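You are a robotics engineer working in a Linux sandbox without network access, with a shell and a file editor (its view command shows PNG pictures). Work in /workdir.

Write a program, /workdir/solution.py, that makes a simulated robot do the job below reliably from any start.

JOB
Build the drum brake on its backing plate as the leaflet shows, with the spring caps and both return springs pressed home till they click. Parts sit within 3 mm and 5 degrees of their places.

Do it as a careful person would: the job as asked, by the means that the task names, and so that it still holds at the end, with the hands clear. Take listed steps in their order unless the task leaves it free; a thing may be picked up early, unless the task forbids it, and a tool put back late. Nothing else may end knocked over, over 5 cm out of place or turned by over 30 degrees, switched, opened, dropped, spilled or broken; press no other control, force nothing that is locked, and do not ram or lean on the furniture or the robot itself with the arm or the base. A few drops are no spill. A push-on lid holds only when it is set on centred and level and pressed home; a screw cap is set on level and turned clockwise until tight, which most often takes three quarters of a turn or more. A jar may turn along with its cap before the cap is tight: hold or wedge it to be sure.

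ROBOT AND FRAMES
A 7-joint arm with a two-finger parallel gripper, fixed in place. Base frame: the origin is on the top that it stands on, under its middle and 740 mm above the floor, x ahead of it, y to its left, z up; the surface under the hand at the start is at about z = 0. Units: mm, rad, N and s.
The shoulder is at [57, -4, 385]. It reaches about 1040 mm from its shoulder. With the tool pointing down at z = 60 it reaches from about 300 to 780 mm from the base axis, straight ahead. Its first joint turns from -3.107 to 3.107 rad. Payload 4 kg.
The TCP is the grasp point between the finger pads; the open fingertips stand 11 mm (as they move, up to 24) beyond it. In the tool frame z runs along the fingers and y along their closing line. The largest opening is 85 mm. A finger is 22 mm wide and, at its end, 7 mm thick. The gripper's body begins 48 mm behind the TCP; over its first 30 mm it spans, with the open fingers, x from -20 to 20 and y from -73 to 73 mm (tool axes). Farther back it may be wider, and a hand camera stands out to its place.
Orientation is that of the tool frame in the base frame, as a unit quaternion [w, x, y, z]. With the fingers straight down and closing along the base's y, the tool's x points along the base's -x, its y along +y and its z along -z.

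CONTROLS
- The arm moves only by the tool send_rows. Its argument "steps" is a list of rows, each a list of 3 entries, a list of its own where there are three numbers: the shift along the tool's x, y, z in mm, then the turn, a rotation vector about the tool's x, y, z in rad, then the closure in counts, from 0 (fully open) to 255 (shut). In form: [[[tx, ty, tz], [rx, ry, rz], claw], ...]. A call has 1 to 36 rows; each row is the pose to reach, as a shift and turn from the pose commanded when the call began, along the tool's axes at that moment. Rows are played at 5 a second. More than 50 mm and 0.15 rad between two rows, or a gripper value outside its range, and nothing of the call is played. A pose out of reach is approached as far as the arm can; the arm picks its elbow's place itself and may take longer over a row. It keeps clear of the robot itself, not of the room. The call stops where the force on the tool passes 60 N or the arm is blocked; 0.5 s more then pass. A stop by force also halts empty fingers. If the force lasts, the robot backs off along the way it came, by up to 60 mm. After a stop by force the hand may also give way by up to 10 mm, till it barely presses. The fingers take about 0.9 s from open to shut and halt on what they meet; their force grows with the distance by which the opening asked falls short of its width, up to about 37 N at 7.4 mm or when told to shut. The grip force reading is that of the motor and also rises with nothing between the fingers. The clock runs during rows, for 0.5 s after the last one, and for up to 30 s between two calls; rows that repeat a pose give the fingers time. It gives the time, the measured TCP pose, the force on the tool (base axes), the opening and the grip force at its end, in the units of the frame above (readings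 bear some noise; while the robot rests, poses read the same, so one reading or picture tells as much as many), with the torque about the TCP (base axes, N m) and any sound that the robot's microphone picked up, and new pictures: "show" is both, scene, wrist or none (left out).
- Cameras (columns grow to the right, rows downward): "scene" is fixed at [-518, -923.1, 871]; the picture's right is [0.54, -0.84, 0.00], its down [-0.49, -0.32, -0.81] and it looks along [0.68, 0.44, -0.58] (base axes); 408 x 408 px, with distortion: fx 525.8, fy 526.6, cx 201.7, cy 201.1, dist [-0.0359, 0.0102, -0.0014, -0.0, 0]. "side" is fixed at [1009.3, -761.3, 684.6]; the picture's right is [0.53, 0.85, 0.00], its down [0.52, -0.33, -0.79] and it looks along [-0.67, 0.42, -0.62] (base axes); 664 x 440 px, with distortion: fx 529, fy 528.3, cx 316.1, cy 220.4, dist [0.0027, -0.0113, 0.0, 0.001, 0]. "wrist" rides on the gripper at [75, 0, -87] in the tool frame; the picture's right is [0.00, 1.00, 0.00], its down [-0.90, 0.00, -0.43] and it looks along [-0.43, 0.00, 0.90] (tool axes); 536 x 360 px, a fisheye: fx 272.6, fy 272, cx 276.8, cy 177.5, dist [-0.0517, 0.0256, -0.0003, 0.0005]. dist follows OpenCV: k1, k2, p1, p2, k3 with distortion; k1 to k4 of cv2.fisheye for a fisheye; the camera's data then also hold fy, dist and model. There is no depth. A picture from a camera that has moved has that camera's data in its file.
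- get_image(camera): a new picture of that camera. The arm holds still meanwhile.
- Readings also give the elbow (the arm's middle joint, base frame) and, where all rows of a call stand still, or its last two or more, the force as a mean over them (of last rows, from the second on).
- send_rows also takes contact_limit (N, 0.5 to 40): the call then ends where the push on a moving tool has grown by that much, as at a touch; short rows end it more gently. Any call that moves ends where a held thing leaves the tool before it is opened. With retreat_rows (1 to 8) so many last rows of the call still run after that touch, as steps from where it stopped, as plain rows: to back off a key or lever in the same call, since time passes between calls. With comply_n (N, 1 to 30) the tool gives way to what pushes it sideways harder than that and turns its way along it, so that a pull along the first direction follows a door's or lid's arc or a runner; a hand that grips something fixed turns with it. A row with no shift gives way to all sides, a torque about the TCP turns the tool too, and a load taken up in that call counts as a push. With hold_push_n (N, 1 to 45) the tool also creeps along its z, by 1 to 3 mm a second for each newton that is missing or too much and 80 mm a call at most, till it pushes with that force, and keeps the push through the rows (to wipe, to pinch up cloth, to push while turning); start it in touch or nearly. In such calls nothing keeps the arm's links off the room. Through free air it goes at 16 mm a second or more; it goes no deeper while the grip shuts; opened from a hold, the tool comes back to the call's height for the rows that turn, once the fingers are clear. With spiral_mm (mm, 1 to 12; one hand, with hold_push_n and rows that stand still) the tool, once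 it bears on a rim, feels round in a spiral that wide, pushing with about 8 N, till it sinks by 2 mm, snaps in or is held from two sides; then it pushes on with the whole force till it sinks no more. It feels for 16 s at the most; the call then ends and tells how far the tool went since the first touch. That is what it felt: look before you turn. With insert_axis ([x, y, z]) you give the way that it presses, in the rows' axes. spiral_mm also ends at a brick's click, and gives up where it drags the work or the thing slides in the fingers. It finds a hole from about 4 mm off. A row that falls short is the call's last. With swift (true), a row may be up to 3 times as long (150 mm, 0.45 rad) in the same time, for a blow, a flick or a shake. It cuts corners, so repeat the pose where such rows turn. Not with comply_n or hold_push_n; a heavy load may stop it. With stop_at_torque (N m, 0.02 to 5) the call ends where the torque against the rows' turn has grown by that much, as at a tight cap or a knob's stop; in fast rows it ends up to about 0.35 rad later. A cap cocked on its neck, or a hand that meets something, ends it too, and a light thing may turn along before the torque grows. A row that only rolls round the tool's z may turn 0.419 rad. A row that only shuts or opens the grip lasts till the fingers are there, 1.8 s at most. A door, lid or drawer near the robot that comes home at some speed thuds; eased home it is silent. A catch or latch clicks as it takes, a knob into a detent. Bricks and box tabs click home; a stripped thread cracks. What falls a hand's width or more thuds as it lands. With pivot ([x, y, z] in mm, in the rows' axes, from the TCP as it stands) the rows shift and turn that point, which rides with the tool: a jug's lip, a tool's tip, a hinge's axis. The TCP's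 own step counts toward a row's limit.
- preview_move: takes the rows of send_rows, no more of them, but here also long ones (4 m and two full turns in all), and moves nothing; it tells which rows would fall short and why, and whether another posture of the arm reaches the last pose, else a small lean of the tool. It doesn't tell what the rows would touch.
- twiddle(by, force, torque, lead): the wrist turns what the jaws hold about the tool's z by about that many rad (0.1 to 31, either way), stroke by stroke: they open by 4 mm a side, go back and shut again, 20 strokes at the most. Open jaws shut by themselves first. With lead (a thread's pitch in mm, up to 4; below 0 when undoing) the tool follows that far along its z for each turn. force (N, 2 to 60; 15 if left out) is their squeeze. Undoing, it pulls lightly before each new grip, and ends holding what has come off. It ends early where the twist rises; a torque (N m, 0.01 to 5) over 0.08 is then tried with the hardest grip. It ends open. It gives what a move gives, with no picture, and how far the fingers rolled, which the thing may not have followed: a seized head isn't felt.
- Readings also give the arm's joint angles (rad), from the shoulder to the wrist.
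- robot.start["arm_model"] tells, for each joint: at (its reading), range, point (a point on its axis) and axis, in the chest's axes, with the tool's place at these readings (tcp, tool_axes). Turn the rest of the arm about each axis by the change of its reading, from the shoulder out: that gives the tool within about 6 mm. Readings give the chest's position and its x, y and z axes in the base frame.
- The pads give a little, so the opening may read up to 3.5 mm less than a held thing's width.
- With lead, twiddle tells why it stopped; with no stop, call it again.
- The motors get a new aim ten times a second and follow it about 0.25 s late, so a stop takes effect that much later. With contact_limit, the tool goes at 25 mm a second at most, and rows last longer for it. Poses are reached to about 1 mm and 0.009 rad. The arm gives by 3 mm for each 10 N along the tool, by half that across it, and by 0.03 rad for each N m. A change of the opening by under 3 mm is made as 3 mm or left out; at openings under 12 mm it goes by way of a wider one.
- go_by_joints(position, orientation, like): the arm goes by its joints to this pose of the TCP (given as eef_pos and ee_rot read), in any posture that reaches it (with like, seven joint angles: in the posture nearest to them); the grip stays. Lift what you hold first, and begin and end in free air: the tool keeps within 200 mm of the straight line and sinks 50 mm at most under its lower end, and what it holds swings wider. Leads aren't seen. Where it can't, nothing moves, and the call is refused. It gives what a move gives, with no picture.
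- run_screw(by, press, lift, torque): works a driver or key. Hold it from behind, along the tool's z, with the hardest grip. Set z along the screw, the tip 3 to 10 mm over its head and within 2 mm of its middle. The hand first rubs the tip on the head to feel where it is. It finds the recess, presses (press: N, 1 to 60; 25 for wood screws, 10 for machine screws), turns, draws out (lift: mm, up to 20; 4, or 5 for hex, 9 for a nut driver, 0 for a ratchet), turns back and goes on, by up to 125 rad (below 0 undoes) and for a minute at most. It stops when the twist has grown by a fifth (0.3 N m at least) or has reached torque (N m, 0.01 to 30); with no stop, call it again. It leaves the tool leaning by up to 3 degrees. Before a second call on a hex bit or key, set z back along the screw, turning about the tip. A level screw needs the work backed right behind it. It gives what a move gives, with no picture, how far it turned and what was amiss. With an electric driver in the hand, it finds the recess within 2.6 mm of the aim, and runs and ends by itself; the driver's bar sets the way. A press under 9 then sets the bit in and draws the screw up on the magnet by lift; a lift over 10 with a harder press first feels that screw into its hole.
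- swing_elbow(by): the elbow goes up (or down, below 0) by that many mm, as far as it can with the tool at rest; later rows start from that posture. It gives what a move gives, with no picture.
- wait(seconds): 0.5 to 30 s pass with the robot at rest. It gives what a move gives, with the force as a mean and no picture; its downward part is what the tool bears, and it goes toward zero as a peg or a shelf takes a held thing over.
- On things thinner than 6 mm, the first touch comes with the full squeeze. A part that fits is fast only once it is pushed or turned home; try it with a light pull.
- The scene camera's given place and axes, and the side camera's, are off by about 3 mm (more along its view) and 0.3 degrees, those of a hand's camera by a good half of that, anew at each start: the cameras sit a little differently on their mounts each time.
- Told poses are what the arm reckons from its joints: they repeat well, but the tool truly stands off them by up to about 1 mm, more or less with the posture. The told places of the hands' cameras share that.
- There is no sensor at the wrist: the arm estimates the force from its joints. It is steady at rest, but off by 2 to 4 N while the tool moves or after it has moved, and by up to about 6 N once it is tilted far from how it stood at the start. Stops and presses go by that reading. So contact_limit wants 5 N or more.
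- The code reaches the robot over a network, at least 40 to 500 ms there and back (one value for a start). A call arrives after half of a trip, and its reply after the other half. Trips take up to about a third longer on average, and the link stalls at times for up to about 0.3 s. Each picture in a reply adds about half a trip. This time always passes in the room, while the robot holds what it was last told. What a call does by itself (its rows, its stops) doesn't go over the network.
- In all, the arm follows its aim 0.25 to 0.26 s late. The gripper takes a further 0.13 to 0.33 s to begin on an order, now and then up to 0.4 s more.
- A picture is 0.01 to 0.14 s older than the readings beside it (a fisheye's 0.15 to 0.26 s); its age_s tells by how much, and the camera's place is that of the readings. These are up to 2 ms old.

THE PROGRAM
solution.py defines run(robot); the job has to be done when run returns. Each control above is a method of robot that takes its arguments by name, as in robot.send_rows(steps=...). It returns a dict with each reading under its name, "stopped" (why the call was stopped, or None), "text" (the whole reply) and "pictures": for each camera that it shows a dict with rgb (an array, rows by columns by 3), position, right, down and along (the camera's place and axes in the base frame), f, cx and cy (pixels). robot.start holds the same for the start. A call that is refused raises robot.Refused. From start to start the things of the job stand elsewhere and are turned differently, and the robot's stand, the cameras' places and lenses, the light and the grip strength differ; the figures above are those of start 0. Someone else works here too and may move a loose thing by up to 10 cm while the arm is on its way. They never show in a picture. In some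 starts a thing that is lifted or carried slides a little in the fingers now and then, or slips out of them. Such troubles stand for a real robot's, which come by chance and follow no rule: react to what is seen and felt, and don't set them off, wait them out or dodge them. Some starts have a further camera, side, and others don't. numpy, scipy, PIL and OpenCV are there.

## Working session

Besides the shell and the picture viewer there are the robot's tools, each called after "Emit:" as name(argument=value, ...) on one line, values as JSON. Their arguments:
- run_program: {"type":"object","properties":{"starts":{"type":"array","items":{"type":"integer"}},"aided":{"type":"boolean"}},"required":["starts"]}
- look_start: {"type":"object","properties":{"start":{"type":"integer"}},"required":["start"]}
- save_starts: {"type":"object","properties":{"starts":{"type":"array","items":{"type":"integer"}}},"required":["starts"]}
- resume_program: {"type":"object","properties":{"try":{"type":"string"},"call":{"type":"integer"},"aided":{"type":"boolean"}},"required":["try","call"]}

Start 0 reads:
time: 0.0
eef_pos: [539.5, 7.5, 274.7]
ee_rot: [0.0, 0.0, 1.0, 0.0]
contact_force: [0.0, 0.0, 0.0]
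torque: [0.0, 0.0, 0.0]
finger_gap: 85.2
gripper_force: 0.0
joint angles: [-0.607, 0.822, -1.141, 1.567, 0.773, 1.262, 2.482]
elbow: [304.9, -181.1, 675.0]
chest position: [-0.0, -0.1, 384.9]
chest axes: [[1.0, 0.0, 0.0], [0.0, 1.0, 0.0], [0.0, 0.0, 1.0]]
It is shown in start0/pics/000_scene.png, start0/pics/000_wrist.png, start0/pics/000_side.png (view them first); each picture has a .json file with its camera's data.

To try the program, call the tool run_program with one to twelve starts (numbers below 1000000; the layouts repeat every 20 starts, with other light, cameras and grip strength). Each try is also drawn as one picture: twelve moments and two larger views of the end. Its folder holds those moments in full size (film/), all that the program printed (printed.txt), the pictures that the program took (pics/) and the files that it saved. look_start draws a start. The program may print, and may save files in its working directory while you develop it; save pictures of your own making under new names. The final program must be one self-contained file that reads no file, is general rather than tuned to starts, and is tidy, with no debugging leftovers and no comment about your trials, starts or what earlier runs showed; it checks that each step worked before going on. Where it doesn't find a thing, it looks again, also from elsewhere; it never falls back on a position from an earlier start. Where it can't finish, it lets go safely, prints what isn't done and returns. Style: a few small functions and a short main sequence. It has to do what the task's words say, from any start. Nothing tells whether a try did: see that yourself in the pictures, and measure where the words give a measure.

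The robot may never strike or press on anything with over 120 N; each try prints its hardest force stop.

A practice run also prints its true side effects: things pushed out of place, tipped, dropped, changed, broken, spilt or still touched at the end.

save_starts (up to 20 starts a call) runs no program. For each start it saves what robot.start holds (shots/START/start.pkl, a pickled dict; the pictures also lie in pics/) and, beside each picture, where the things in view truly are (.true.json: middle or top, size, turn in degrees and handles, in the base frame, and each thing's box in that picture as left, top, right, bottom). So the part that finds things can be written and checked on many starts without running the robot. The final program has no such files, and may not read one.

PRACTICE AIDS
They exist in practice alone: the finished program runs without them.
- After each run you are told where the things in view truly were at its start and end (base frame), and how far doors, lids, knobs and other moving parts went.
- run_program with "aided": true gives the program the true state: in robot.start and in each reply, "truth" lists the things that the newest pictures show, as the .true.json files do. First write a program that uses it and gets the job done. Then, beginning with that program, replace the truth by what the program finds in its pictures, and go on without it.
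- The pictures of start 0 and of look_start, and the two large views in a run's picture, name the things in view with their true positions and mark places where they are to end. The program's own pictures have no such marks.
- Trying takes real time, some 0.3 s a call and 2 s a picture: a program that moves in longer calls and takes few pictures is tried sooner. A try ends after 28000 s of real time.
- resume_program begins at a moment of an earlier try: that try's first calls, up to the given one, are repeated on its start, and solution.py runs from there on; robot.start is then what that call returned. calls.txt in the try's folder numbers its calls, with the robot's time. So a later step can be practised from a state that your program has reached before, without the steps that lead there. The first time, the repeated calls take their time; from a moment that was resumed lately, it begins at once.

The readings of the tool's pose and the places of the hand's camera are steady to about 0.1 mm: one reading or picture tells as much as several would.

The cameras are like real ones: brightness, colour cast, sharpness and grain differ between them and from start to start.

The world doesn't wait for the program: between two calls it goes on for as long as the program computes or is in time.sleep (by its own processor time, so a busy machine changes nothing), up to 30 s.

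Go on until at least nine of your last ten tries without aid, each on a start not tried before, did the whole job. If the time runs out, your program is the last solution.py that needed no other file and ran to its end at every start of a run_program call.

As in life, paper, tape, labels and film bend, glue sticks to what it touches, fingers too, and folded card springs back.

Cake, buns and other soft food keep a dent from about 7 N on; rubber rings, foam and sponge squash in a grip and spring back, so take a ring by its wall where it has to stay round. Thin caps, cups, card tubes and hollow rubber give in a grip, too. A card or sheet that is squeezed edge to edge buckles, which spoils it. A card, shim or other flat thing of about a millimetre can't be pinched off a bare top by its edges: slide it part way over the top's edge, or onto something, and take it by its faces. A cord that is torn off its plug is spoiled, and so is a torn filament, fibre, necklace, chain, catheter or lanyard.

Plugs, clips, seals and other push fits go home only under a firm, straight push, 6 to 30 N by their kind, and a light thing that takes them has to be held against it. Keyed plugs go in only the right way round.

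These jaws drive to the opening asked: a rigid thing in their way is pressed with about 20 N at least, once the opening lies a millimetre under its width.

```bash
cd /workdir; ls -laR . | head -50; for f in start0/pics/*.json; do echo $f; cat $f; echo; done; nproc; free -g; python3 -V; python3 -c "import cv2, scipy, numpy; print(cv2.__version__, scipy.__version__, numpy.__version__)"
```

```text
.:
total 16
drwxr-xr-x  4 agent agent 4096 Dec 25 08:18 .
drwxr-xr-x 22 root  root  4096 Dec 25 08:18 ..
drwxr-xr-x  2 agent agent 4096 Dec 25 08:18 pics
drwxr-xr-x  3 agent agent 4096 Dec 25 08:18 start0

./pics:
total 8
drwxr-xr-x 2 agent agent 4096 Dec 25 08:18 .
drwxr-xr-x 4 agent agent 4096 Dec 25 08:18 ..

./start0:
total 12
drwxr-xr-x 3 agent agent 4096 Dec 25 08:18 .
drwxr-xr-x 4 agent agent 4096 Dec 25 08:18 ..
drwxr-xr-x 2 agent agent 4096 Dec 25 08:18 pics

./start0/pics:
total 936
drwxr-xr-x 2 agent agent   4096 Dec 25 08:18 .
drwxr-xr-x 3 agent agent   4096 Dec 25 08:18 ..
-rw-r--r-- 1 agent agent    271 Jan  1  1970 000_scene.json
-rw-r--r-- 1 agent agent 251865 Jan  1  1970 000_scene.png
-rw-r--r-- 1 agent agent    268 Jan  1  1970 000_side.json
-rw-r--r-- 1 agent agent 432825 Jan  1  1970 000_side.png
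-rw-r--r-- 1 agent agent    268 Jan  1  1970 000_wrist.json
-rw-r--r-- 1 agent agent 247902 Jan  1  1970 000_wrist.png
start0/pics/000_scene.json
{"position": [-518.0, -923.1, 871.0], "right": [0.541, -0.841, 0.0], "down": [-0.4907, -0.3156, -0.8121], "along": [0.683, 0.4393, -0.5835], "f": 525.8, "cx": 201.7, "cy": 201.1, "fy": 526.6, "dist": [-0.0359, 0.0102, -0.0014, -0.0, 0], "model": "radial", "age_s": 0.033}
start0/pics/000_side.json
{"position": [1009.3, -761.3, 684.6], "right": [0.5276, 0.8495, 0.0], "down": [0.5233, -0.325, -0.7878], "along": [-0.6692, 0.4156, -0.616], "f": 529.0, "cx": 316.1, "cy": 220.4, "fy": 528.3, "dist": [0.0027, -0.0113, 0.0, 0.001, 0], "model": "radial", "age_s": 0.046}
start0/pics/000_wrist.json
{"position": [464.3, 7.3, 361.9], "right": [0.0016, 1.0, 0.0004], "down": [0.9036, -0.0017, 0.4285], "along": [0.4285, -0.0003, -0.9036], "f": 272.6, "cx": 276.8, "cy": 177.5, "fy": 272.0, "dist": [-0.0517, 0.0256, -0.0003, 0.0005], "model": "fisheye", "age_s": 0.199}
2
               total        used        free      shared  buff/cache   available
Mem:               3           0           3           0           0           3
Swap:              0           0           0
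Python 3.13.15
4.12.0 1.16.1 2.3.5
```

View /workdir/start0/pics/000_scene.png

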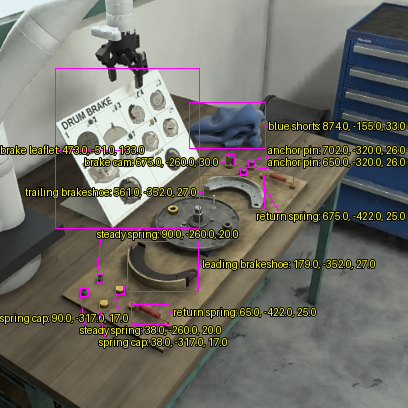

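View /workdir/start0/pics/000_wrist.png

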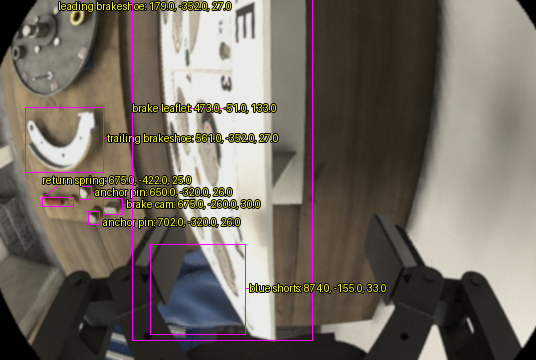

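View /workdir/start0/pics/000_side.png

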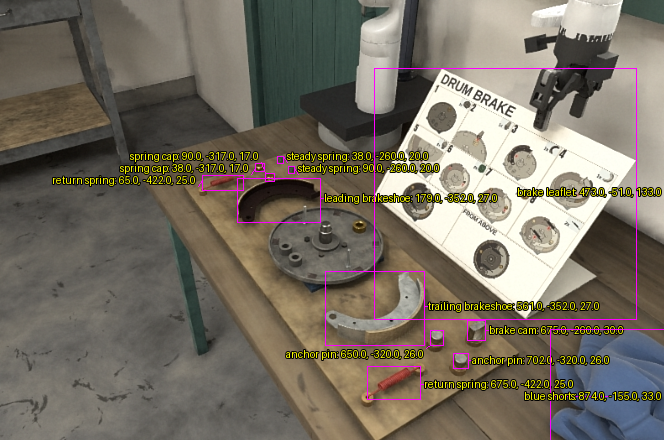

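Emit:
save_starts(starts=[0,1,2,3,4,5,6,7,8,9,10,11,12,13,14,15,16,17,18,19])

```text
shots/0: start.pkl, pics/000_scene.true.json, pics/000_wrist.true.json, pics/000_side.true.json
shots/1: start.pkl, pics/000_scene.true.json, pics/000_wrist.true.json, pics/000_side.true.json
shots/2: start.pkl, pics/000_scene.true.json, pics/000_wrist.true.json, pics/000_side.true.json
shots/3: start.pkl, pics/000_scene.true.json, pics/000_wrist.true.json, pics/000_side.true.json
shots/4: start.pkl, pics/000_scene.true.json, pics/000_wrist.true.json, pics/000_side.true.json
shots/5: start.pkl, pics/000_scene.true.json, pics/000_wrist.true.json, pics/000_side.true.json
shots/6: start.pkl, pics/000_scene.true.json, pics/000_wrist.true.json, pics/000_side.true.json
shots/7: start.pkl, pics/000_scene.true.json, pics/000_wrist.true.json, pics/000_side.true.json
shots/8: start.pkl, pics/000_scene.true.json, pics/000_wrist.true.json, pics/000_side.true.json
shots/9: start.pkl, pics/000_scene.true.json, pics/000_wrist.true.json, pics/000_side.true.json
shots/10: start.pkl, pics/000_scene.true.json, pics/000_wrist.true.json, pics/000_side.true.json
shots/11: start.pkl, pics/000_scene.true.json, pics/000_wrist.true.json, pics/000_side.true.json
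shots/12: start.pkl, pics/000_scene.true.json, pics/000_wrist.true.json, pics/000_side.true.json
shots/13: start.pkl, pics/000_scene.true.json, pics/000_wrist.true.json, pics/000_side.true.json
shots/14: start.pkl, pics/000_scene.true.json, pics/000_wrist.true.json, pics/000_side.true.json
shots/15: start.pkl, pics/000_scene.true.json, pics/000_wrist.true.json, pics/000_side.true.json
shots/16: start.pkl, pics/000_scene.true.json, pics/000_wrist.true.json, pics/000_side.true.json
shots/17: start.pkl, pics/000_scene.true.json, pics/000_wrist.true.json, pics/000_side.true.json
shots/18: start.pkl, pics/000_scene.true.json, pics/000_wrist.true.json, pics/000_side.true.json
shots/19: start.pkl, pics/000_scene.true.json, pics/000_wrist.true.json, pics/000_side.true.json
```

```bash
cd /workdir; ls shots/0 shots/0/pics; cat shots/0/pics/000_side.true.json; echo; python3 -c "
import pickle
s=pickle.load(open('shots/0/start.pkl','rb'))
for k,v in s.items():
    if k=='pictures':
        for c,p in v.items():
            print(c,{a:(b if a!='rgb' else b.shape) for a,b in p.items()})
    else: print(k,v)
"
```

```text
shots/0:
pics
start.pkl

shots/0/pics:
000_scene.json
000_scene.png
000_scene.true.json
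000_side.json
000_side.png
000_side.true.json
000_wrist.json
000_wrist.png
000_wrist.true.json
{"time_s": 0.0, "things": [{"name": "brake cam", "centre": [675.0, -260.0, 30.0], "size": [22.0, 26.0, 37.0], "yaw": 0.0, "tilt": 0, "foot_top_z": [12.0, 49.0], "box": [467, 320, 485, 340]}, {"name": "leading brakeshoe", "centre": [179.0, -352.0, 27.0], "size": [95.0, 183.0, 30.0], "yaw": 0.0, "tilt": 0, "foot_top_z": [12.0, 42.0], "box": [237, 178, 320, 222]}, {"name": "anchor pin", "centre": [650.0, -320.0, 26.0], "size": [19.0, 19.0, 28.0], "yaw": 0.0, "tilt": 0, "foot_top_z": [12.0, 40.0], "box": [430, 330, 443, 345]}, {"name": "steady spring", "centre": [90.0, -260.0, 20.0], "size": [15.0, 15.0, 16.0], "yaw": 0.0, "tilt": 0, "foot_top_z": [12.0, 28.0], "box": [288, 166, 294, 173]}, {"name": "trailing brakeshoe", "centre": [561.0, -352.0, 27.0], "size": [95.0, 183.0, 30.0], "yaw": 0.0, "tilt": 0, "foot_top_z": [12.0, 42.0], "box": [325, 271, 424, 345]}, {"name": "anchor pin", "centre": [702.0, -320.0, 26.0], "size": [19.0, 19.0, 28.0], "yaw": 0.0, "tilt": 0, "foot_top_z": [12.0, 40.0], "box": [453, 353, 468, 368]}, {"name": "steady spring", "centre": [38.0, -260.0, 20.0], "size": [15.0, 15.0, 16.0], "yaw": 0.0, "tilt": 0, "foot_top_z": [12.0, 28.0], "box": [277, 156, 283, 163]}, {"name": "spring cap", "centre": [90.0, -317.0, 17.0], "size": [20.0, 20.0, 10.0], "yaw": 0.0, "tilt": 0, "foot_top_z": [12.0, 22.0], "box": [265, 173, 274, 181]}, {"name": "return spring", "centre": [65.0, -422.0, 25.0], "size": [99.0, 13.0, 24.0], "yaw": 90.0, "tilt": 0, "foot_top_z": [13.0, 37.0], "box": [202, 175, 243, 190]}, {"name": "spring cap", "centre": [38.0, -317.0, 17.0], "size": [20.0, 20.0, 10.0], "yaw": 0.0, "tilt": 0, "foot_top_z": [12.0, 22.0], "box": [255, 163, 264, 171]}, {"name":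 "return spring", "centre": [675.0, -422.0, 25.0], "size": [99.0, 13.0, 24.0], "yaw": 90.0, "tilt": 0, "foot_top_z": [13.0, 37.0], "box": [367, 366, 420, 399]}, {"name": "brake leaflet", "centre": [473.0, -51.0, 133.0], "size": [420.0, 193.0, 265.0], "yaw": 0.0, "tilt": 0, "foot_top_z": [0.0, 265.0], "box": [374, 68, 636, 319]}, {"name": "blue shorts", "centre": [874.0, -155.0, 33.0], "corners": [[839.0, -276.0, 1.0], [995.0, -129.0, 1.0], [889.0, -20.0, 7.0], [756.0, -93.0, 10.0]], "top_z": 123.0, "own_corners": [[926.0, -163.0, 1.0], [921.0, -46.0, 1.0], [813.0, -32.0, 3.0], [786.0, -181.0, 3.0]], "lies_open": 0.18, "neck": [858.0, -76.0, 1.0], "box": [550, 329, 666, 452]}]}
stopped None
text time: 0.0
eef_pos: [539.5, 7.5, 274.7]
ee_rot: [0.0, 0.0, 1.0, 0.0]
contact_force: [0.0, 0.0, 0.0]
torque: [0.0, 0.0, 0.0]
finger_gap: 85.2
gripper_force: 0.0
joint angles: [-0.607, 0.822, -1.141, 1.567, 0.773, 1.262, 2.482]
elbow: [304.9, -181.1, 675.0]
chest position: [-0.0, -0.1, 384.9]
chest axes: [[1.0, 0.0, 0.0], [0.0, 1.0, 0.0], [0.0, 0.0, 1.0]]
time 0.0
eef_pos [539.5, 7.5, 274.7]
ee_rot [0.0, 0.0, 1.0, 0.0]
contact_force [0.0, 0.0, 0.0]
torque [0.0, 0.0, 0.0]
finger_gap 85.2
gripper_force 0.0
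joint angles [-0.607, 0.822, -1.141, 1.567, 0.773, 1.262, 2.482]
elbow [304.9, -181.1, 675.0]
chest position [-0.0, -0.1, 384.9]
chest axes [[1.0, 0.0, 0.0], [0.0, 1.0, 0.0], [0.0, 0.0, 1.0]]
scene {'position': array([-518. , -923.1,  871. ]), 'right': array([ 0.541, -0.841,  0.   ]), 'down': array([-0.4907, -0.3156, -0.8121]), 'along': array([ 0.683 ,  0.4393, -0.5835]), 'f': 525.8, 'cx': 201.7, 'cy': 201.1, 'fy': 526.6, 'dist': array([-0.0359,  0.0102, -0.0014, -0.    ,  0.    ]), 'model': 'radial', 'age_s': 0.033, 'rgb': (408, 408, 3)}
wrist {'position': array([464.3,   7.3, 361.9]), 'right': array([1.6e-03, 1.0e+00, 4.0e-04]), 'down': array([ 0.9036, -0.0017,  0.4285]), 'along': array([ 4.285e-01, -3.000e-04, -9.036e-01]), 'f': 272.6, 'cx': 276.8, 'cy': 177.5, 'fy': 272.0, 'dist': array([-0.0517,  0.0256, -0.0003,  0.0005]), 'model': 'fisheye', 'age_s': 0.199, 'rgb': (360, 536, 3)}
side {'position': array([1009.3, -761.3,  684.6]), 'right': array([0.5276, 0.8495, 0.    ]), 'down': array([ 0.5233, -0.325 , -0.7878]), 'along': array([-0.6692,  0.4156, -0.616 ]), 'f': 529.0, 'cx': 316.1, 'cy': 220.4, 'fy': 528.3, 'dist': array([ 0.0027, -0.0113,  0.    ,  0.001 ,  0.    ]), 'model': 'radial', 'age_s': 0.046, 'rgb': (440, 664, 3)}
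arm_model {'at': [-0.6072, 0.82275, -1.14162, 1.56783, 0.7737, 1.26257, 2.48116], 'range': [[-3.05433, 3.05433], [-2.19911, 2.19911], [-3.05433, 3.05433], [0.03491, 2.53073], [-3.05433, 3.05433], [-2.04204, 2.04204], [-3.05433, 3.05433]], 'point': [[60.0, 0.0, -128.3], [56.9, -4.4, 0.0], [179.9, -97.6, 143.1], [304.9, -181.2, 290.5], [460.1, -55.0, 231.6], [539.7, 7.0, 199.5], [539.6, 7.3, 32.0]], 'axis': [[0.0, 0.0, 1.0], [0.5705, 0.8213, 0.0], [-0.602, 0.4182, -0.6803], [-0.2706, 0.6947, 0.6665], [-0.753, -0.5841, 0.303], [-0.6127, 0.7903, 0.0007], [0.0001, -0.0008, 1.0]], 'slides': [False, False, False, False, False, False, False], 'tcp': [539.6, 7.4, -110.0], 'tool_axes': [[-1.0, 0.0008, 0.0001], [0.0008, 1.0, 0.0008], [-0.0001, 0.0008, -1.0]]}
```

```bash
cd /workdir; python3 -c "
import pickle,json,glob
import numpy as np
for i in range(20):
    s=pickle.load(open(f'shots/{i}/start.pkl','rb'))
    print('---',i,s['eef_pos'],s['ee_rot'],s['chest position'],list(s['pictures'].keys()),[p['rgb'].shape for p in s['pictures'].values()], s['pictures']['scene']['position'], s['pictures']['wrist']['f'])
    th={}
    for f in glob.glob(f'shots/{i}/pics/*.true.json'):
        for t in json.load(open(f))['things']:
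            th[(t['name'],tuple(t['centre']))]=t
    for k in sorted(th):
        t=th[k]; print('   ',t['name'],t['centre'],t.get('size'),t.get('yaw'))
" | head -330
```

```text
--- 0 [539.5, 7.5, 274.7] [0.0, 0.0, 1.0, 0.0] [-0.0, -0.1, 384.9] ['scene', 'wrist', 'side'] [(408, 408, 3), (360, 536, 3), (440, 664, 3)] [-518.  -923.1  871. ] 272.6
    anchor pin [650.0, -320.0, 26.0] [19.0, 19.0, 28.0] 0.0
    anchor pin [702.0, -320.0, 26.0] [19.0, 19.0, 28.0] 0.0
    blue shorts [874.0, -155.0, 33.0] None None
    brake cam [675.0, -260.0, 30.0] [22.0, 26.0, 37.0] 0.0
    brake leaflet [473.0, -51.0, 133.0] [420.0, 193.0, 265.0] 0.0
    leading brakeshoe [179.0, -352.0, 27.0] [95.0, 183.0, 30.0] 0.0
    return spring [65.0, -422.0, 25.0] [99.0, 13.0, 24.0] 90.0
    return spring [675.0, -422.0, 25.0] [99.0, 13.0, 24.0] 90.0
    spring cap [38.0, -317.0, 17.0] [20.0, 20.0, 10.0] 0.0
    spring cap [90.0, -317.0, 17.0] [20.0, 20.0, 10.0] 0.0
    steady spring [38.0, -260.0, 20.0] [15.0, 15.0, 16.0] 0.0
    steady spring [90.0, -260.0, 20.0] [15.0, 15.0, 16.0] 0.0
    trailing brakeshoe [561.0, -352.0, 27.0] [95.0, 183.0, 30.0] 0.0
--- 1 [438.7, 320.2, 296.0] [0.0, 0.0, 1.0, 0.0] [-0.1, 0.1, 384.8] ['scene', 'wrist', 'side'] [(408, 408, 3), (360, 536, 3), (440, 664, 3)] [ 681.4 -488.1  423.5] 272.6
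    anchor pin [370.0, 600.0, 26.0] [19.0, 19.0, 28.0] 90.0
    anchor pin [370.0, 652.0, 26.0] [19.0, 19.0, 28.0] 90.0
    backing plate [395.0, 320.0, 47.0] [216.0, 216.0, 70.0] 90.0
    brake board [405.0, 320.0, 12.0] [720.0, 280.0, 24.0] 90.0
    brake cam [310.0, 625.0, 30.0] [22.0, 26.0, 37.0] 90.0
    brake leaflet [136.0, 371.0, 133.0] [420.0, 193.0, 265.0] 91.0
    leading brakeshoe [402.0, 129.0, 27.0] [95.0, 183.0, 30.0] 90.0
    return spring [472.0, 15.0, 25.0] [99.0, 13.0, 24.0] 180.0
    return spring [472.0, 625.0, 25.0] [99.0, 13.0, 24.0] 180.0
    spring cap [367.0, -12.0, 17.0] [20.0, 20.0, 10.0] 90.0
    spring cap [367.0, 40.0, 17.0] [20.0, 20.0, 10.0] 90.0
    steady spring [310.0, -12.0, 20.0] [15.0, 15.0, 16.0] 90.0
    steady spring [310.0, 40.0, 20.0] [15.0, 15.0, 16.0] 90.0
    trailing brakeshoe [402.0, 511.0, 27.0] [95.0, 183.0, 30.0] 90.0
--- 2 [212.1, 476.8, 284.8] [0.0, 0.0, 1.0, 0.0] [0.0, -0.1, 384.7] ['scene', 'wrist', 'side'] [(408, 408, 3), (360, 536, 3), (440, 664, 3)] [ 694.7 -332.5  721.7] 272.6
    anchor pin [370.0, 600.0, 26.0] [19.0, 19.0, 28.0] 90.0
    anchor pin [370.0, 652.0, 26.0] [19.0, 19.0, 28.0] 90.0
    backing plate [395.0, 320.0, 47.0] [216.0, 216.0, 70.0] 90.0
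    blue shorts [205.0, 824.0, 33.0] None None
    brake board [405.0, 320.0, 12.0] [720.0, 280.0, 24.0] 90.0
    brake cam [310.0, 625.0, 30.0] [22.0, 26.0, 37.0] 90.0
    brake leaflet [133.0, 370.0, 133.0] [420.0, 193.0, 265.0] 86.0
    leading brakeshoe [402.0, 129.0, 27.0] [95.0, 183.0, 30.0] 90.0
    return spring [472.0, 15.0, 25.0] [99.0, 13.0, 24.0] 180.0
    return spring [472.0, 625.0, 25.0] [99.0, 13.0, 24.0] 180.0
    spring cap [367.0, -12.0, 17.0] [20.0, 20.0, 10.0] 90.0
    spring cap [367.0, 40.0, 17.0] [20.0, 20.0, 10.0] 90.0
    steady spring [310.0, -12.0, 20.0] [15.0, 15.0, 16.0] 90.0
    steady spring [310.0, 40.0, 20.0] [15.0, 15.0, 16.0] 90.0
    trailing brakeshoe [403.0, 511.0, 27.0] [95.0, 183.0, 30.0] 90.0
--- 3 [194.7, 501.0, 294.4] [0.0, 0.0, 1.0, 0.0] [0.1, 0.1, 384.7] ['scene', 'wrist', 'side'] [(408, 408, 3), (360, 536, 3), (440, 664, 3)] [ 781.3 -461.   382.5] 272.6
    anchor pin [370.0, 600.0, 26.0] [19.0, 19.0, 28.0] 90.0
    anchor pin [370.0, 652.0, 26.0] [19.0, 19.0, 28.0] 90.0
    backing plate [395.0, 320.0, 47.0] [216.0, 216.0, 70.0] 90.0
    blue shorts [205.0, 824.0, 33.0] None None
    brake board [405.0, 320.0, 12.0] [720.0, 280.0, 24.0] 90.0
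    brake cam [310.0, 625.0, 30.0] [22.0, 26.0, 37.0] 90.0
    brake leaflet [123.0, 356.0, 133.0] [420.0, 193.0, 265.0] 87.0
    leading brakeshoe [402.0, 129.0, 27.0] [95.0, 183.0, 30.0] 90.0
    return spring [472.0, 15.0, 25.0] [99.0, 13.0, 24.0] 180.0
    return spring [472.0, 625.0, 25.0] [99.0, 13.0, 24.0] 180.0
    spring cap [367.0, -12.0, 17.0] [20.0, 20.0, 10.0] 90.0
    spring cap [367.0, 40.0, 17.0] [20.0, 20.0, 10.0] 90.0
    steady spring [310.0, -12.0, 20.0] [15.0, 15.0, 16.0] 90.0
    steady spring [310.0, 40.0, 20.0] [15.0, 15.0, 16.0] 90.0
    trailing brakeshoe [403.0, 511.0, 27.0] [95.0, 183.0, 30.0] 90.0
--- 4 [224.7, -494.8, 293.6] [0.0, 0.001, 1.0, 0.0] [0.1, 0.0, 384.9] ['scene', 'wrist', 'side'] [(408, 408, 3), (360, 536, 3), (440, 664, 3)] [-403.3 -714.   431.2] 272.6
    anchor pin [650.0, -320.0, 26.0] [19.0, 19.0, 28.0] 0.0
    anchor pin [702.0, -320.0, 26.0] [19.0, 19.0, 28.0] 0.0
    backing plate [370.0, -345.0, 47.0] [216.0, 216.0, 70.0] 0.0
    brake board [370.0, -355.0, 12.0] [720.0, 280.0, 24.0] 0.0
    brake cam [675.0, -260.0, 30.0] [22.0, 26.0, 37.0] 0.0
    leading brakeshoe [179.0, -352.0, 27.0] [95.0, 183.0, 30.0] 0.0
    return spring [65.0, -422.0, 25.0] [99.0, 13.0, 24.0] 90.0
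    return spring [675.0, -422.0, 25.0] [99.0, 13.0, 24.0] 90.0
    spring cap [38.0, -317.0, 17.0] [20.0, 20.0, 10.0] 0.0
    spring cap [90.0, -317.0, 17.0] [20.0, 20.0, 10.0] 0.0
    steady spring [38.0, -260.0, 20.0] [15.0, 15.0, 16.0] 0.0
    steady spring [90.0, -260.0, 20.0] [15.0, 15.0, 16.0] 0.0
    trailing brakeshoe [560.0, -353.0, 27.0] [95.0, 183.0, 30.0] 0.0
--- 5 [521.5, 151.9, 272.1] [0.0, 0.0, 1.0, 0.0] [-0.2, 0.2, 384.9] ['scene', 'wrist', 'side'] [(408, 408, 3), (360, 536, 3), (440, 664, 3)] [1047.  -713.3  435.4] 272.6
    anchor pin [370.0, 600.0, 26.0] [19.0, 19.0, 28.0] 90.0
    anchor pin [370.0, 652.0, 26.0] [19.0, 19.0, 28.0] 90.0
    backing plate [395.0, 320.0, 47.0] [216.0, 216.0, 70.0] 90.0
    brake board [405.0, 320.0, 12.0] [720.0, 280.0, 24.0] 90.0
    brake cam [310.0, 625.0, 30.0] [22.0, 26.0, 37.0] 90.0
    leading brakeshoe [402.0, 130.0, 27.0] [95.0, 183.0, 30.0] 90.0
    return spring [472.0, 15.0, 25.0] [99.0, 13.0, 24.0] 180.0
    return spring [472.0, 625.0, 25.0] [99.0, 13.0, 24.0] 180.0
    spring cap [367.0, -12.0, 17.0] [20.0, 20.0, 10.0] 90.0
    spring cap [367.0, 40.0, 17.0] [20.0, 20.0, 10.0] 90.0
    steady spring [310.0, -12.0, 20.0] [15.0, 15.0, 16.0] 90.0
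    steady spring [310.0, 40.0, 20.0] [15.0, 15.0, 16.0] 90.0
    trailing brakeshoe [402.0, 511.0, 27.0] [95.0, 183.0, 30.0] 90.0
--- 6 [127.5, -441.3, 357.3] [0.0, 0.0, 1.0, 0.0] [0.0, -0.1, 385.0] ['scene', 'wrist', 'side'] [(408, 408, 3), (360, 536, 3), (440, 664, 3)] [-302.1 -888.3  487.9] 272.6
    anchor pin [650.0, -320.0, 26.0] [19.0, 19.0, 28.0] 0.0
    anchor pin [702.0, -320.0, 26.0] [19.0, 19.0, 28.0] 0.0
    backing plate [370.0, -345.0, 47.0] [216.0, 216.0, 70.0] 0.0
    brake board [370.0, -355.0, 12.0] [720.0, 280.0, 24.0] 0.0
    brake cam [675.0, -260.0, 30.0] [22.0, 26.0, 37.0] 0.0
    leading brakeshoe [179.0, -352.0, 27.0] [95.0, 183.0, 30.0] 0.0
    return spring [65.0, -422.0, 25.0] [99.0, 13.0, 24.0] 90.0
    return spring [675.0, -422.0, 25.0] [99.0, 13.0, 24.0] 90.0
    spring cap [38.0, -317.0, 17.0] [20.0, 20.0, 10.0] 0.0
    spring cap [90.0, -317.0, 17.0] [20.0, 20.0, 10.0] 0.0
    steady spring [38.0, -260.0, 20.0] [15.0, 15.0, 16.0] 0.0
    steady spring [90.0, -260.0, 20.0] [15.0, 15.0, 16.0] 0.0
    trailing brakeshoe [561.0, -352.0, 27.0] [95.0, 183.0, 30.0] 0.0
--- 7 [281.5, -464.7, 298.0] [0.0, 0.0, 1.0, 0.0] [-0.1, -0.1, 384.8] ['scene', 'wrist', 'side'] [(408, 408, 3), (360, 536, 3), (440, 664, 3)] [ -641.7 -1028.2   554.3] 272.6
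    anchor pin [650.0, -320.0, 26.0] [19.0, 19.0, 28.0] 0.0
    anchor pin [702.0, -320.0, 26.0] [19.0, 19.0, 28.0] 0.0
    backing plate [370.0, -345.0, 47.0] [216.0, 216.0, 70.0] 0.0
    brake board [370.0, -355.0, 12.0] [720.0, 280.0, 24.0] 0.0
    brake cam [675.0, -260.0, 30.0] [22.0, 26.0, 37.0] 0.0
    leading brakeshoe [179.0, -352.0, 27.0] [95.0, 183.0, 30.0] 0.0
    return spring [65.0, -422.0, 25.0] [99.0, 13.0, 24.0] 90.0
    return spring [675.0, -422.0, 25.0] [99.0, 13.0, 24.0] 90.0
    spring cap [38.0, -317.0, 17.0] [20.0, 20.0, 10.0] 0.0
    spring cap [90.0, -317.0, 17.0] [20.0, 20.0, 10.0] 0.0
    steady spring [38.0, -260.0, 20.0] [15.0, 15.0, 16.0] 0.0
    steady spring [90.0, -260.0, 20.0] [15.0, 15.0, 16.0] 0.0
    trailing brakeshoe [561.0, -352.0, 27.0] [95.0, 183.0, 30.0] 0.0
--- 8 [543.5, 19.5, 264.2] [0.001, 0.0, 1.0, 0.0] [0.0, 0.1, 384.8] ['scene', 'wrist', 'side'] [(408, 408, 3), (360, 536, 3), (440, 664, 3)] [1086.7 -632.4  625.4] 272.6
    anchor pin [370.0, 600.0, 26.0] [19.0, 19.0, 28.0] 90.0
    anchor pin [370.0, 652.0, 26.0] [19.0, 19.0, 28.0] 90.0
    backing plate [395.0, 320.0, 47.0] [216.0, 216.0, 70.0] 90.0
    brake board [405.0, 320.0, 12.0] [720.0, 280.0, 24.0] 90.0
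    brake cam [310.0, 625.0, 30.0] [22.0, 26.0, 37.0] 90.0
    leading brakeshoe [402.0, 129.0, 27.0] [95.0, 183.0, 30.0] 90.0
    return spring [472.0, 15.0, 25.0] [99.0, 13.0, 24.0] 180.0
    return spring [472.0, 625.0, 25.0] [99.0, 13.0, 24.0] 180.0
    spring cap [367.0, -12.0, 17.0] [20.0, 20.0, 10.0] 90.0
    spring cap [367.0, 40.0, 17.0] [20.0, 20.0, 10.0] 90.0
    steady spring [310.0, -12.0, 20.0] [15.0, 15.0, 16.0] 90.0
    steady spring [310.0, 40.0, 20.0] [15.0, 15.0, 16.0] 90.0
    trailing brakeshoe [403.0, 511.0, 27.0] [95.0, 183.0, 30.0] 90.0
--- 9 [386.5, -375.2, 337.0] [0.0, 0.0, 1.0, 0.0] [-0.0, -0.1, 384.9] ['scene', 'wrist', 'side'] [(408, 408, 3), (360, 536, 3), (440, 664, 3)] [-335.6 -653.   675.5] 272.6
    anchor pin [650.0, -320.0, 26.0] [19.0, 19.0, 28.0] 0.0
    anchor pin [702.0, -320.0, 26.0] [19.0, 19.0, 28.0] 0.0
    backing plate [370.0, -345.0, 47.0] [216.0, 216.0, 70.0] 0.0
    brake board [370.0, -355.0, 12.0] [720.0, 280.0, 24.0] 0.0
    brake cam [675.0, -260.0, 30.0] [22.0, 26.0, 37.0] 0.0
    brake leaflet [445.0, -57.0, 133.0] [420.0, 193.0, 265.0] -8.0
    leading brakeshoe [179.0, -352.0, 27.0] [95.0, 183.0, 30.0] 0.0
    return spring [65.0, -422.0, 25.0] [99.0, 13.0, 24.0] 90.0
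    return spring [675.0, -422.0, 25.0] [99.0, 13.0, 24.0] 90.0
    spring cap [38.0, -317.0, 17.0] [20.0, 20.0, 10.0] 0.0
    spring cap [90.0, -317.0, 17.0] [20.0, 20.0, 10.0] 0.0
    steady spring [38.0, -260.0, 20.0] [15.0, 15.0, 16.0] 0.0
    steady spring [90.0, -260.0, 20.0] [15.0, 15.0, 16.0] 0.0
    trailing brakeshoe [560.0, -353.0, 27.0] [95.0, 183.0, 30.0] 0.0
--- 10 [108.8, -423.5, 327.7] [0.0, 0.001, 1.0, 0.0] [-0.0, -0.0, 384.9] ['scene', 'wrist', 'side'] [(408, 408, 3), (360, 536, 3), (440, 664, 3)] [ 623.2 -551.1 1006.6] 272.6
    anchor pin [650.0, -320.0, 26.0] [19.0, 19.0, 28.0] 0.0
    anchor pin [702.0, -320.0, 26.0] [19.0, 19.0, 28.0] 0.0
    backing plate [370.0, -345.0, 47.0] [216.0, 216.0, 70.0] 0.0
    brake board [370.0, -355.0, 12.0] [720.0, 280.0, 24.0] 0.0
    brake cam [675.0, -260.0, 30.0] [22.0, 26.0, 37.0] 0.0
    leading brakeshoe [179.0, -352.0, 27.0] [95.0, 183.0, 30.0] 0.0
    return spring [65.0, -422.0, 25.0] [99.0, 13.0, 24.0] 90.0
    return spring [675.0, -422.0, 25.0] [99.0, 13.0, 24.0] 90.0
    spring cap [38.0, -317.0, 17.0] [20.0, 20.0, 10.0] 0.0
    spring cap [90.0, -317.0, 17.0] [20.0, 20.0, 10.0] 0.0
    steady spring [38.0, -260.0, 20.0] [15.0, 15.0, 16.0] 0.0
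    steady spring [90.0, -260.0, 20.0] [15.0, 15.0, 16.0] 0.0
    trailing brakeshoe [560.0, -353.0, 27.0] [95.0, 183.0, 30.0] 0.0
--- 11 [332.6, -437.1, 277.8] [0.001, 0.0, 1.0, 0.0] [-0.1, -0.0, 384.9] ['scene', 'wrist', 'side'] [(408, 408, 3), (360, 536, 3), (440, 664, 3)] [ -592.2 -1113.2   426.6] 272.6
    anchor pin [650.0, -320.0, 26.0] [19.0, 19.0, 28.0] 0.0
    anchor pin [702.0, -320.0, 26.0] [19.0, 19.0, 28.0] 0.0
    backing plate [370.0, -345.0, 47.0] [216.0, 216.0, 70.0] 0.0
    brake board [370.0, -355.0, 12.0] [720.0, 280.0, 24.0] 0.0
    brake cam [675.0, -260.0, 30.0] [22.0, 26.0, 37.0] 0.0
    brake leaflet [433.0, -80.0, 133.0] [420.0, 193.0, 265.0] 6.0
    leading brakeshoe [179.0, -352.0, 27.0] [95.0, 183.0, 30.0] 0.0
    return spring [65.0, -422.0, 25.0] [99.0, 13.0, 24.0] 90.0
    return spring [675.0, -422.0, 25.0] [99.0, 13.0, 24.0] 90.0
    spring cap [38.0, -317.0, 17.0] [20.0, 20.0, 10.0] 0.0
    spring cap [90.0, -317.0, 17.0] [20.0, 20.0, 10.0] 0.0
    steady spring [38.0, -260.0, 20.0] [15.0, 15.0, 16.0] 0.0
    steady spring [90.0, -260.0, 20.0] [15.0, 15.0, 16.0] 0.0
    trailing brakeshoe [560.0, -353.0, 27.0] [95.0, 183.0, 30.0] 0.0
--- 12 [418.1, -318.8, 287.6] [0.0, 0.0, 1.0, 0.001] [-0.0, 0.0, 384.9] ['scene', 'wrist', 'side'] [(408, 408, 3), (360, 536, 3), (440, 664, 3)] [-379.8 -709.7  515.1] 272.6
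    anchor pin [650.0, -320.0, 26.0] [19.0, 19.0, 28.0] 0.0
    anchor pin [702.0, -320.0, 26.0] [19.0, 19.0, 28.0] 0.0
    backing plate [370.0, -345.0, 47.0] [216.0, 216.0, 70.0] 0.0
    brake board [370.0, -355.0, 12.0] [720.0, 280.0, 24.0] 0.0
    brake cam [675.0, -260.0, 30.0] [22.0, 26.0, 37.0] 0.0
    brake leaflet [489.0, -79.0, 133.0] [420.0, 193.0, 265.0] 1.0
    leading brakeshoe [179.0, -352.0, 27.0] [95.0, 183.0, 30.0] 0.0
    return spring [65.0, -422.0, 25.0] [99.0, 13.0, 24.0] 90.0
    return spring [675.0, -422.0, 25.0] [99.0, 13.0, 24.0] 90.0
    spring cap [38.0, -317.0, 17.0] [20.0, 20.0, 10.0] 0.0
    spring cap [90.0, -317.0, 17.0] [20.0, 20.0, 10.0] 0.0
    steady spring [38.0, -260.0, 20.0] [15.0, 15.0, 16.0] 0.0
    steady spring [90.0, -260.0, 20.0] [15.0, 15.0, 16.0] 0.0
    trailing brakeshoe [560.0, -353.0, 27.0] [95.0, 183.0, 30.0] 0.0
--- 13 [543.7, -0.7, 276.0] [0.0, 0.001, 1.0, 0.0] [-0.0, 0.0, 384.6] ['scene', 'wrist', 'side'] [(408, 408, 3), (360, 536, 3), (440, 664, 3)] [1315.2 -485.9  474.7] 272.6
    anchor pin [370.0, 600.0, 26.0] [19.0, 19.0, 28.0] 90.0
    anchor pin [370.0, 652.0, 26.0] [19.0, 19.0, 28.0] 90.0
    backing plate [395.0, 320.0, 47.0] [216.0, 216.0, 70.0] 90.0
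    brake board [405.0, 320.0, 12.0] [720.0, 280.0, 24.0] 90.0
    brake cam [310.0, 625.0, 30.0] [22.0, 26.0, 37.0] 90.0
    leading brakeshoe [402.0, 129.0, 27.0] [95.0, 183.0, 30.0] 90.0
    return spring [472.0, 15.0, 25.0] [99.0, 13.0, 24.0] 180.0
    return spring [472.0, 625.0, 25.0] [99.0, 13.0, 24.0] 180.0
    spring cap [367.0, -12.0, 17.0] [20.0, 20.0, 10.0] 90.0
    spring cap [367.0, 40.0, 17.0] [20.0, 20.0, 10.0] 90.0
    steady spring [310.0, -12.0, 20.0] [15.0, 15.0, 16.0] 90.0
    steady spring [310.0, 40.0, 20.0] [15.0, 15.0, 16.0] 90.0
    trailing brakeshoe [403.0, 511.0, 27.0] [95.0, 183.0, 30.0] 90.0
--- 14 [83.1, -501.9, 333.8] [0.0, 0.0, 1.0, 0.0] [0.1, -0.0, 384.9] ['scene', 'wrist', 'side'] [(408, 408, 3), (360, 536, 3), (440, 664, 3)] [ -488.5 -1218.    489.5] 272.6
    anchor pin [650.0, -320.0, 26.0] [19.0, 19.0, 28.0] 0.0
    anchor pin [702.0, -320.0, 26.0] [19.0, 19.0, 28.0] 0.0
    backing plate [370.0, -345.0, 47.0] [216.0, 216.0, 70.0] 0.0
    brake cam [675.0, -260.0, 30.0] [22.0, 26.0, 37.0] 0.0
    leading brakeshoe [179.0, -352.0, 27.0] [95.0, 183.0, 30.0] 0.0
    return spring [65.0, -422.0, 25.0] [99.0, 13.0, 24.0] 90.0
    return spring [675.0, -422.0, 25.0] [99.0, 13.0, 24.0] 90.0
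    spring cap [38.0, -317.0, 17.0] [20.0, 20.0, 10.0] 0.0
    spring cap [90.0, -317.0, 17.0] [20.0, 20.0, 10.0] 0.0
    steady spring [38.0, -260.0, 20.0] [15.0, 15.0, 16.0] 0.0
    steady spring [90.0, -260.0, 20.0] [15.0, 15.0, 16.0] 0.0
    trailing brakeshoe [560.0, -353.0, 27.0] [95.0, 183.0, 30.0] 0.0
--- 15 [443.5, -263.7, 264.8] [-0.001, -0.001, 1.0, 0.0] [0.2, 0.1, 384.8] ['scene', 'wrist', 'side'] [(408, 408, 3), (360, 536, 3), (440, 664, 3)] [-358.9 -632.4  615.9] 272.6
    anchor pin [650.0, -320.0, 26.0] [19.0, 19.0, 28.0] 0.0
    anchor pin [702.0, -320.0, 26.0] [19.0, 19.0, 28.0] 0.0
    backing plate [370.0, -345.0, 47.0] [216.0, 216.0, 70.0] 0.0
    brake board [370.0, -355.0, 12.0] [720.0, 280.0, 24.0] 0.0
    brake cam [675.0, -260.0, 30.0] [22.0, 26.0, 37.0] 0.0
    brake leaflet [484.0, -92.0, 133.0] [420.0, 193.0, 265.0] -2.0
    leading brakeshoe [179.0, -352.0, 27.0] [95.0, 183.0, 30.0] 0.0
    return spring [65.0, -422.0, 25.0] [99.0, 13.0, 24.0] 90.0
    return spring [675.0, -422.0, 25.0] [99.0, 13.0, 24.0] 90.0
    spring cap [38.0, -317.0, 17.0] [20.0, 20.0, 10.0] 0.0
    spring cap [90.0, -317.0, 17.0] [20.0, 20.0, 10.0] 0.0
    steady spring [38.0, -260.0, 20.0] [15.0, 15.0, 16.0] 0.0
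    steady spring [90.0, -260.0, 20.0] [15.0, 15.0, 16.0] 0.0
    trailing brakeshoe [560.0, -353.0, 27.0] [95.0, 183.0, 30.0] 0.0
--- 16 [296.6, 367.1, 339.1] [0.001, -0.002, 1.0, 0.001] [-0.2, 0.1, 384.9] ['scene', 'wrist', 'side'] [(408, 408, 3), (360, 536, 3), (440, 664, 3)] [1141.6 -503.3  795.9] 272.6
    anchor pin [370.0, 600.0, 26.0] [19.0, 19.0, 28.0] 90.0
    anchor pin [370.0, 652.0, 26.0] [19.0, 19.0, 28.0] 90.0
    backing plate [395.0, 320.0, 47.0] [216.0, 216.0, 70.0] 90.0
    brake board [405.0, 320.0, 12.0] [720.0, 280.0, 24.0] 90.0
    brake cam [310.0, 625.0, 30.0] [22.0, 26.0, 37.0] 90.0
    brake leaflet [136.0, 357.0, 133.0] [420.0, 193.0, 265.0] 90.0
    leading brakeshoe [402.0, 130.0, 27.0] [95.0, 183.0, 30.0] 90.0
    return spring [472.0, 15.0, 25.0] [99.0, 13.0, 24.0] 180.0
    return spring [472.0, 625.0, 25.0] [99.0, 13.0, 24.0] 180.0
    spring cap [367.0, -12.0, 17.0] [20.0, 20.0, 10.0] 90.0
    spring cap [367.0, 40.0, 17.0] [20.0, 20.0, 10.0] 90.0
    steady spring [310.0, -12.0, 20.0] [15.0, 15.0, 16.0] 90.0
    steady spring [310.0, 40.0, 20.0] [15.0, 15.0, 16.0] 90.0
    trailing brakeshoe [402.0, 511.0, 27.0] [95.0, 183.0, 30.0] 90.0
--- 17 [415.7, -350.7, 294.5] [0.0, 0.001, 1.0, -0.001] [0.2, 0.1, 384.9] ['scene', 'wrist', 'side'] [(408, 408, 3), (360, 536, 3), (440, 664, 3)] [-318.4 -643.8  727.2] 272.6
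    anchor pin [650.0, -320.0, 26.0] [19.0, 19.0, 28.0] 0.0
    anchor pin [702.0, -320.0, 26.0] [19.0, 19.0, 28.0] 0.0
    backing plate [370.0, -345.0, 47.0] [216.0, 216.0, 70.0] 0.0
    brake board [370.0, -355.0, 12.0] [720.0, 280.0, 24.0] 0.0
    brake cam [675.0, -260.0, 30.0] [22.0, 26.0, 37.0] 0.0
    brake leaflet [461.0, -53.0, 133.0] [420.0, 193.0, 265.0] -12.0
    leading brakeshoe [179.0, -352.0, 27.0] [95.0, 183.0, 30.0] 0.0
    return spring [65.0, -422.0, 25.0] [99.0, 13.0, 24.0] 90.0
    return spring [675.0, -422.0, 25.0] [99.0, 13.0, 24.0] 90.0
    spring cap [38.0, -317.0, 17.0] [20.0, 20.0, 10.0] 0.0
    spring cap [90.0, -317.0, 17.0] [20.0, 20.0, 10.0] 0.0
    steady spring [38.0, -260.0, 20.0] [15.0, 15.0, 16.0] 0.0
    steady spring [90.0, -260.0, 20.0] [15.0, 15.0, 16.0] 0.0
    trailing brakeshoe [560.0, -353.0, 27.0] [95.0, 183.0, 30.0] 0.0
--- 18 [203.1, 437.2, 305.9] [0.0, 0.0, 1.0, 0.001] [0.0, 0.2, 384.8] ['scene', 'wrist', 'side'] [(408, 408, 3), (360, 536, 3), (440, 664, 3)] [ 735.6 -288.4  738.7] 272.6
    anchor pin [370.0, 600.0, 26.0] [19.0, 19.0, 28.0] 90.0
    anchor pin [370.0, 652.0, 26.0] [19.0, 19.0, 28.0] 90.0
    backing plate [395.0, 320.0, 47.0] [216.0, 216.0, 70.0] 90.0
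    brake board [405.0, 320.0, 12.0] [720.0, 280.0, 24.0] 90.0
    brake cam [310.0, 625.0, 30.0] [22.0, 26.0, 37.0] 90.0
    brake leaflet [112.0, 381.0, 133.0] [420.0, 193.0, 265.0] 92.0
    leading brakeshoe [402.0, 129.0, 27.0] [95.0, 183.0, 30.0] 90.0
    return spring [472.0, 15.0, 25.0] [99.0, 13.0, 24.0] 180.0
    return spring [472.0, 625.0, 25.0] [99.0, 13.0, 24.0] 180.0
    spring cap [367.0, -12.0, 17.0] [20.0, 20.0, 10.0] 90.0
    spring cap [367.0, 40.0, 17.0] [20.0, 20.0, 10.0] 90.0
    steady spring [310.0, -12.0, 20.0] [15.0, 15.0, 16.0] 90.0
    steady spring [310.0, 40.0, 20.0] [15.0, 15.0, 16.0] 90.0
    trailing brakeshoe [403.0, 511.0, 27.0] [95.0, 183.0, 30.0] 90.0
--- 19 [457.3, 50.7, 370.2] [0.001, 0.001, 1.0, 0.0] [0.1, 0.0, 384.8] ['scene', 'wrist', 'side'] [(408, 408, 3), (360, 536, 3), (440, 664, 3)] [-242.8 -819.1  636.9] 272.6
    anchor pin [650.0, -320.0, 26.0] [19.0, 19.0, 28.0] 0.0
    anchor pin [702.0, -320.0, 26.0] [19.0, 19.0, 28.0] 0.0
    brake cam [675.0, -260.0, 30.0] [22.0, 26.0, 37.0] 0.0
    brake leaflet [448.0, -55.0, 133.0] [420.0, 193.0, 265.0] 7.0
    leading brakeshoe [179.0, -352.0, 27.0] [95.0, 183.0, 30.0] 0.0
    return spring [65.0, -422.0, 25.0] [99.0, 13.0, 24.0] 90.0
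    return spring [675.0, -422.0, 25.0] [99.0, 13.0, 24.0] 90.0
    spring cap [38.0, -317.0, 17.0] [20.0, 20.0, 10.0] 0.0
    spring cap [90.0, -317.0, 17.0] [20.0, 20.0, 10.0] 0.0
    steady spring [38.0, -260.0, 20.0] [15.0, 15.0, 16.0] 0.0
    steady spring [90.0, -260.0, 20.0] [15.0, 15.0, 16.0] 0.0
    trailing brakeshoe [560.0, -353.0, 27.0] [95.0, 183.0, 30.0] 0.0
```

```bash
cd /workdir; python3 -c "
import cv2,numpy as np
ims=[cv2.resize(cv2.imread(f'shots/{i}/pics/000_scene.png'),(408,408)) for i in range(20)]
cv2.imwrite('pics/scenes.png',np.vstack([np.hstack(ims[r*5:r*5+5]) for r in range(4)]))
ims=[cv2.resize(cv2.imread(f'shots/{i}/pics/000_side.png'),(498,330)) for i in range(20)]
cv2.imwrite('pics/sides.png',np.vstack([np.hstack(ims[r*4:r*4+4]) for r in range(5)]))
ims=[cv2.resize(cv2.imread(f'shots/{i}/pics/000_wrist.png'),(498,330)) for i in range(20)]
cv2.imwrite('pics/wrists.png',np.vstack([np.hstack(ims[r*4:r*4+4]) for r in range(5)]))
im=cv2.imread('shots/0/pics/000_side.png')
cv2.imwrite('pics/leaf0.png',cv2.resize(im[60:330,370:650],None,fx=4,fy=4,interpolation=cv2.INTER_CUBIC))
"
```

```text
(no output)
```

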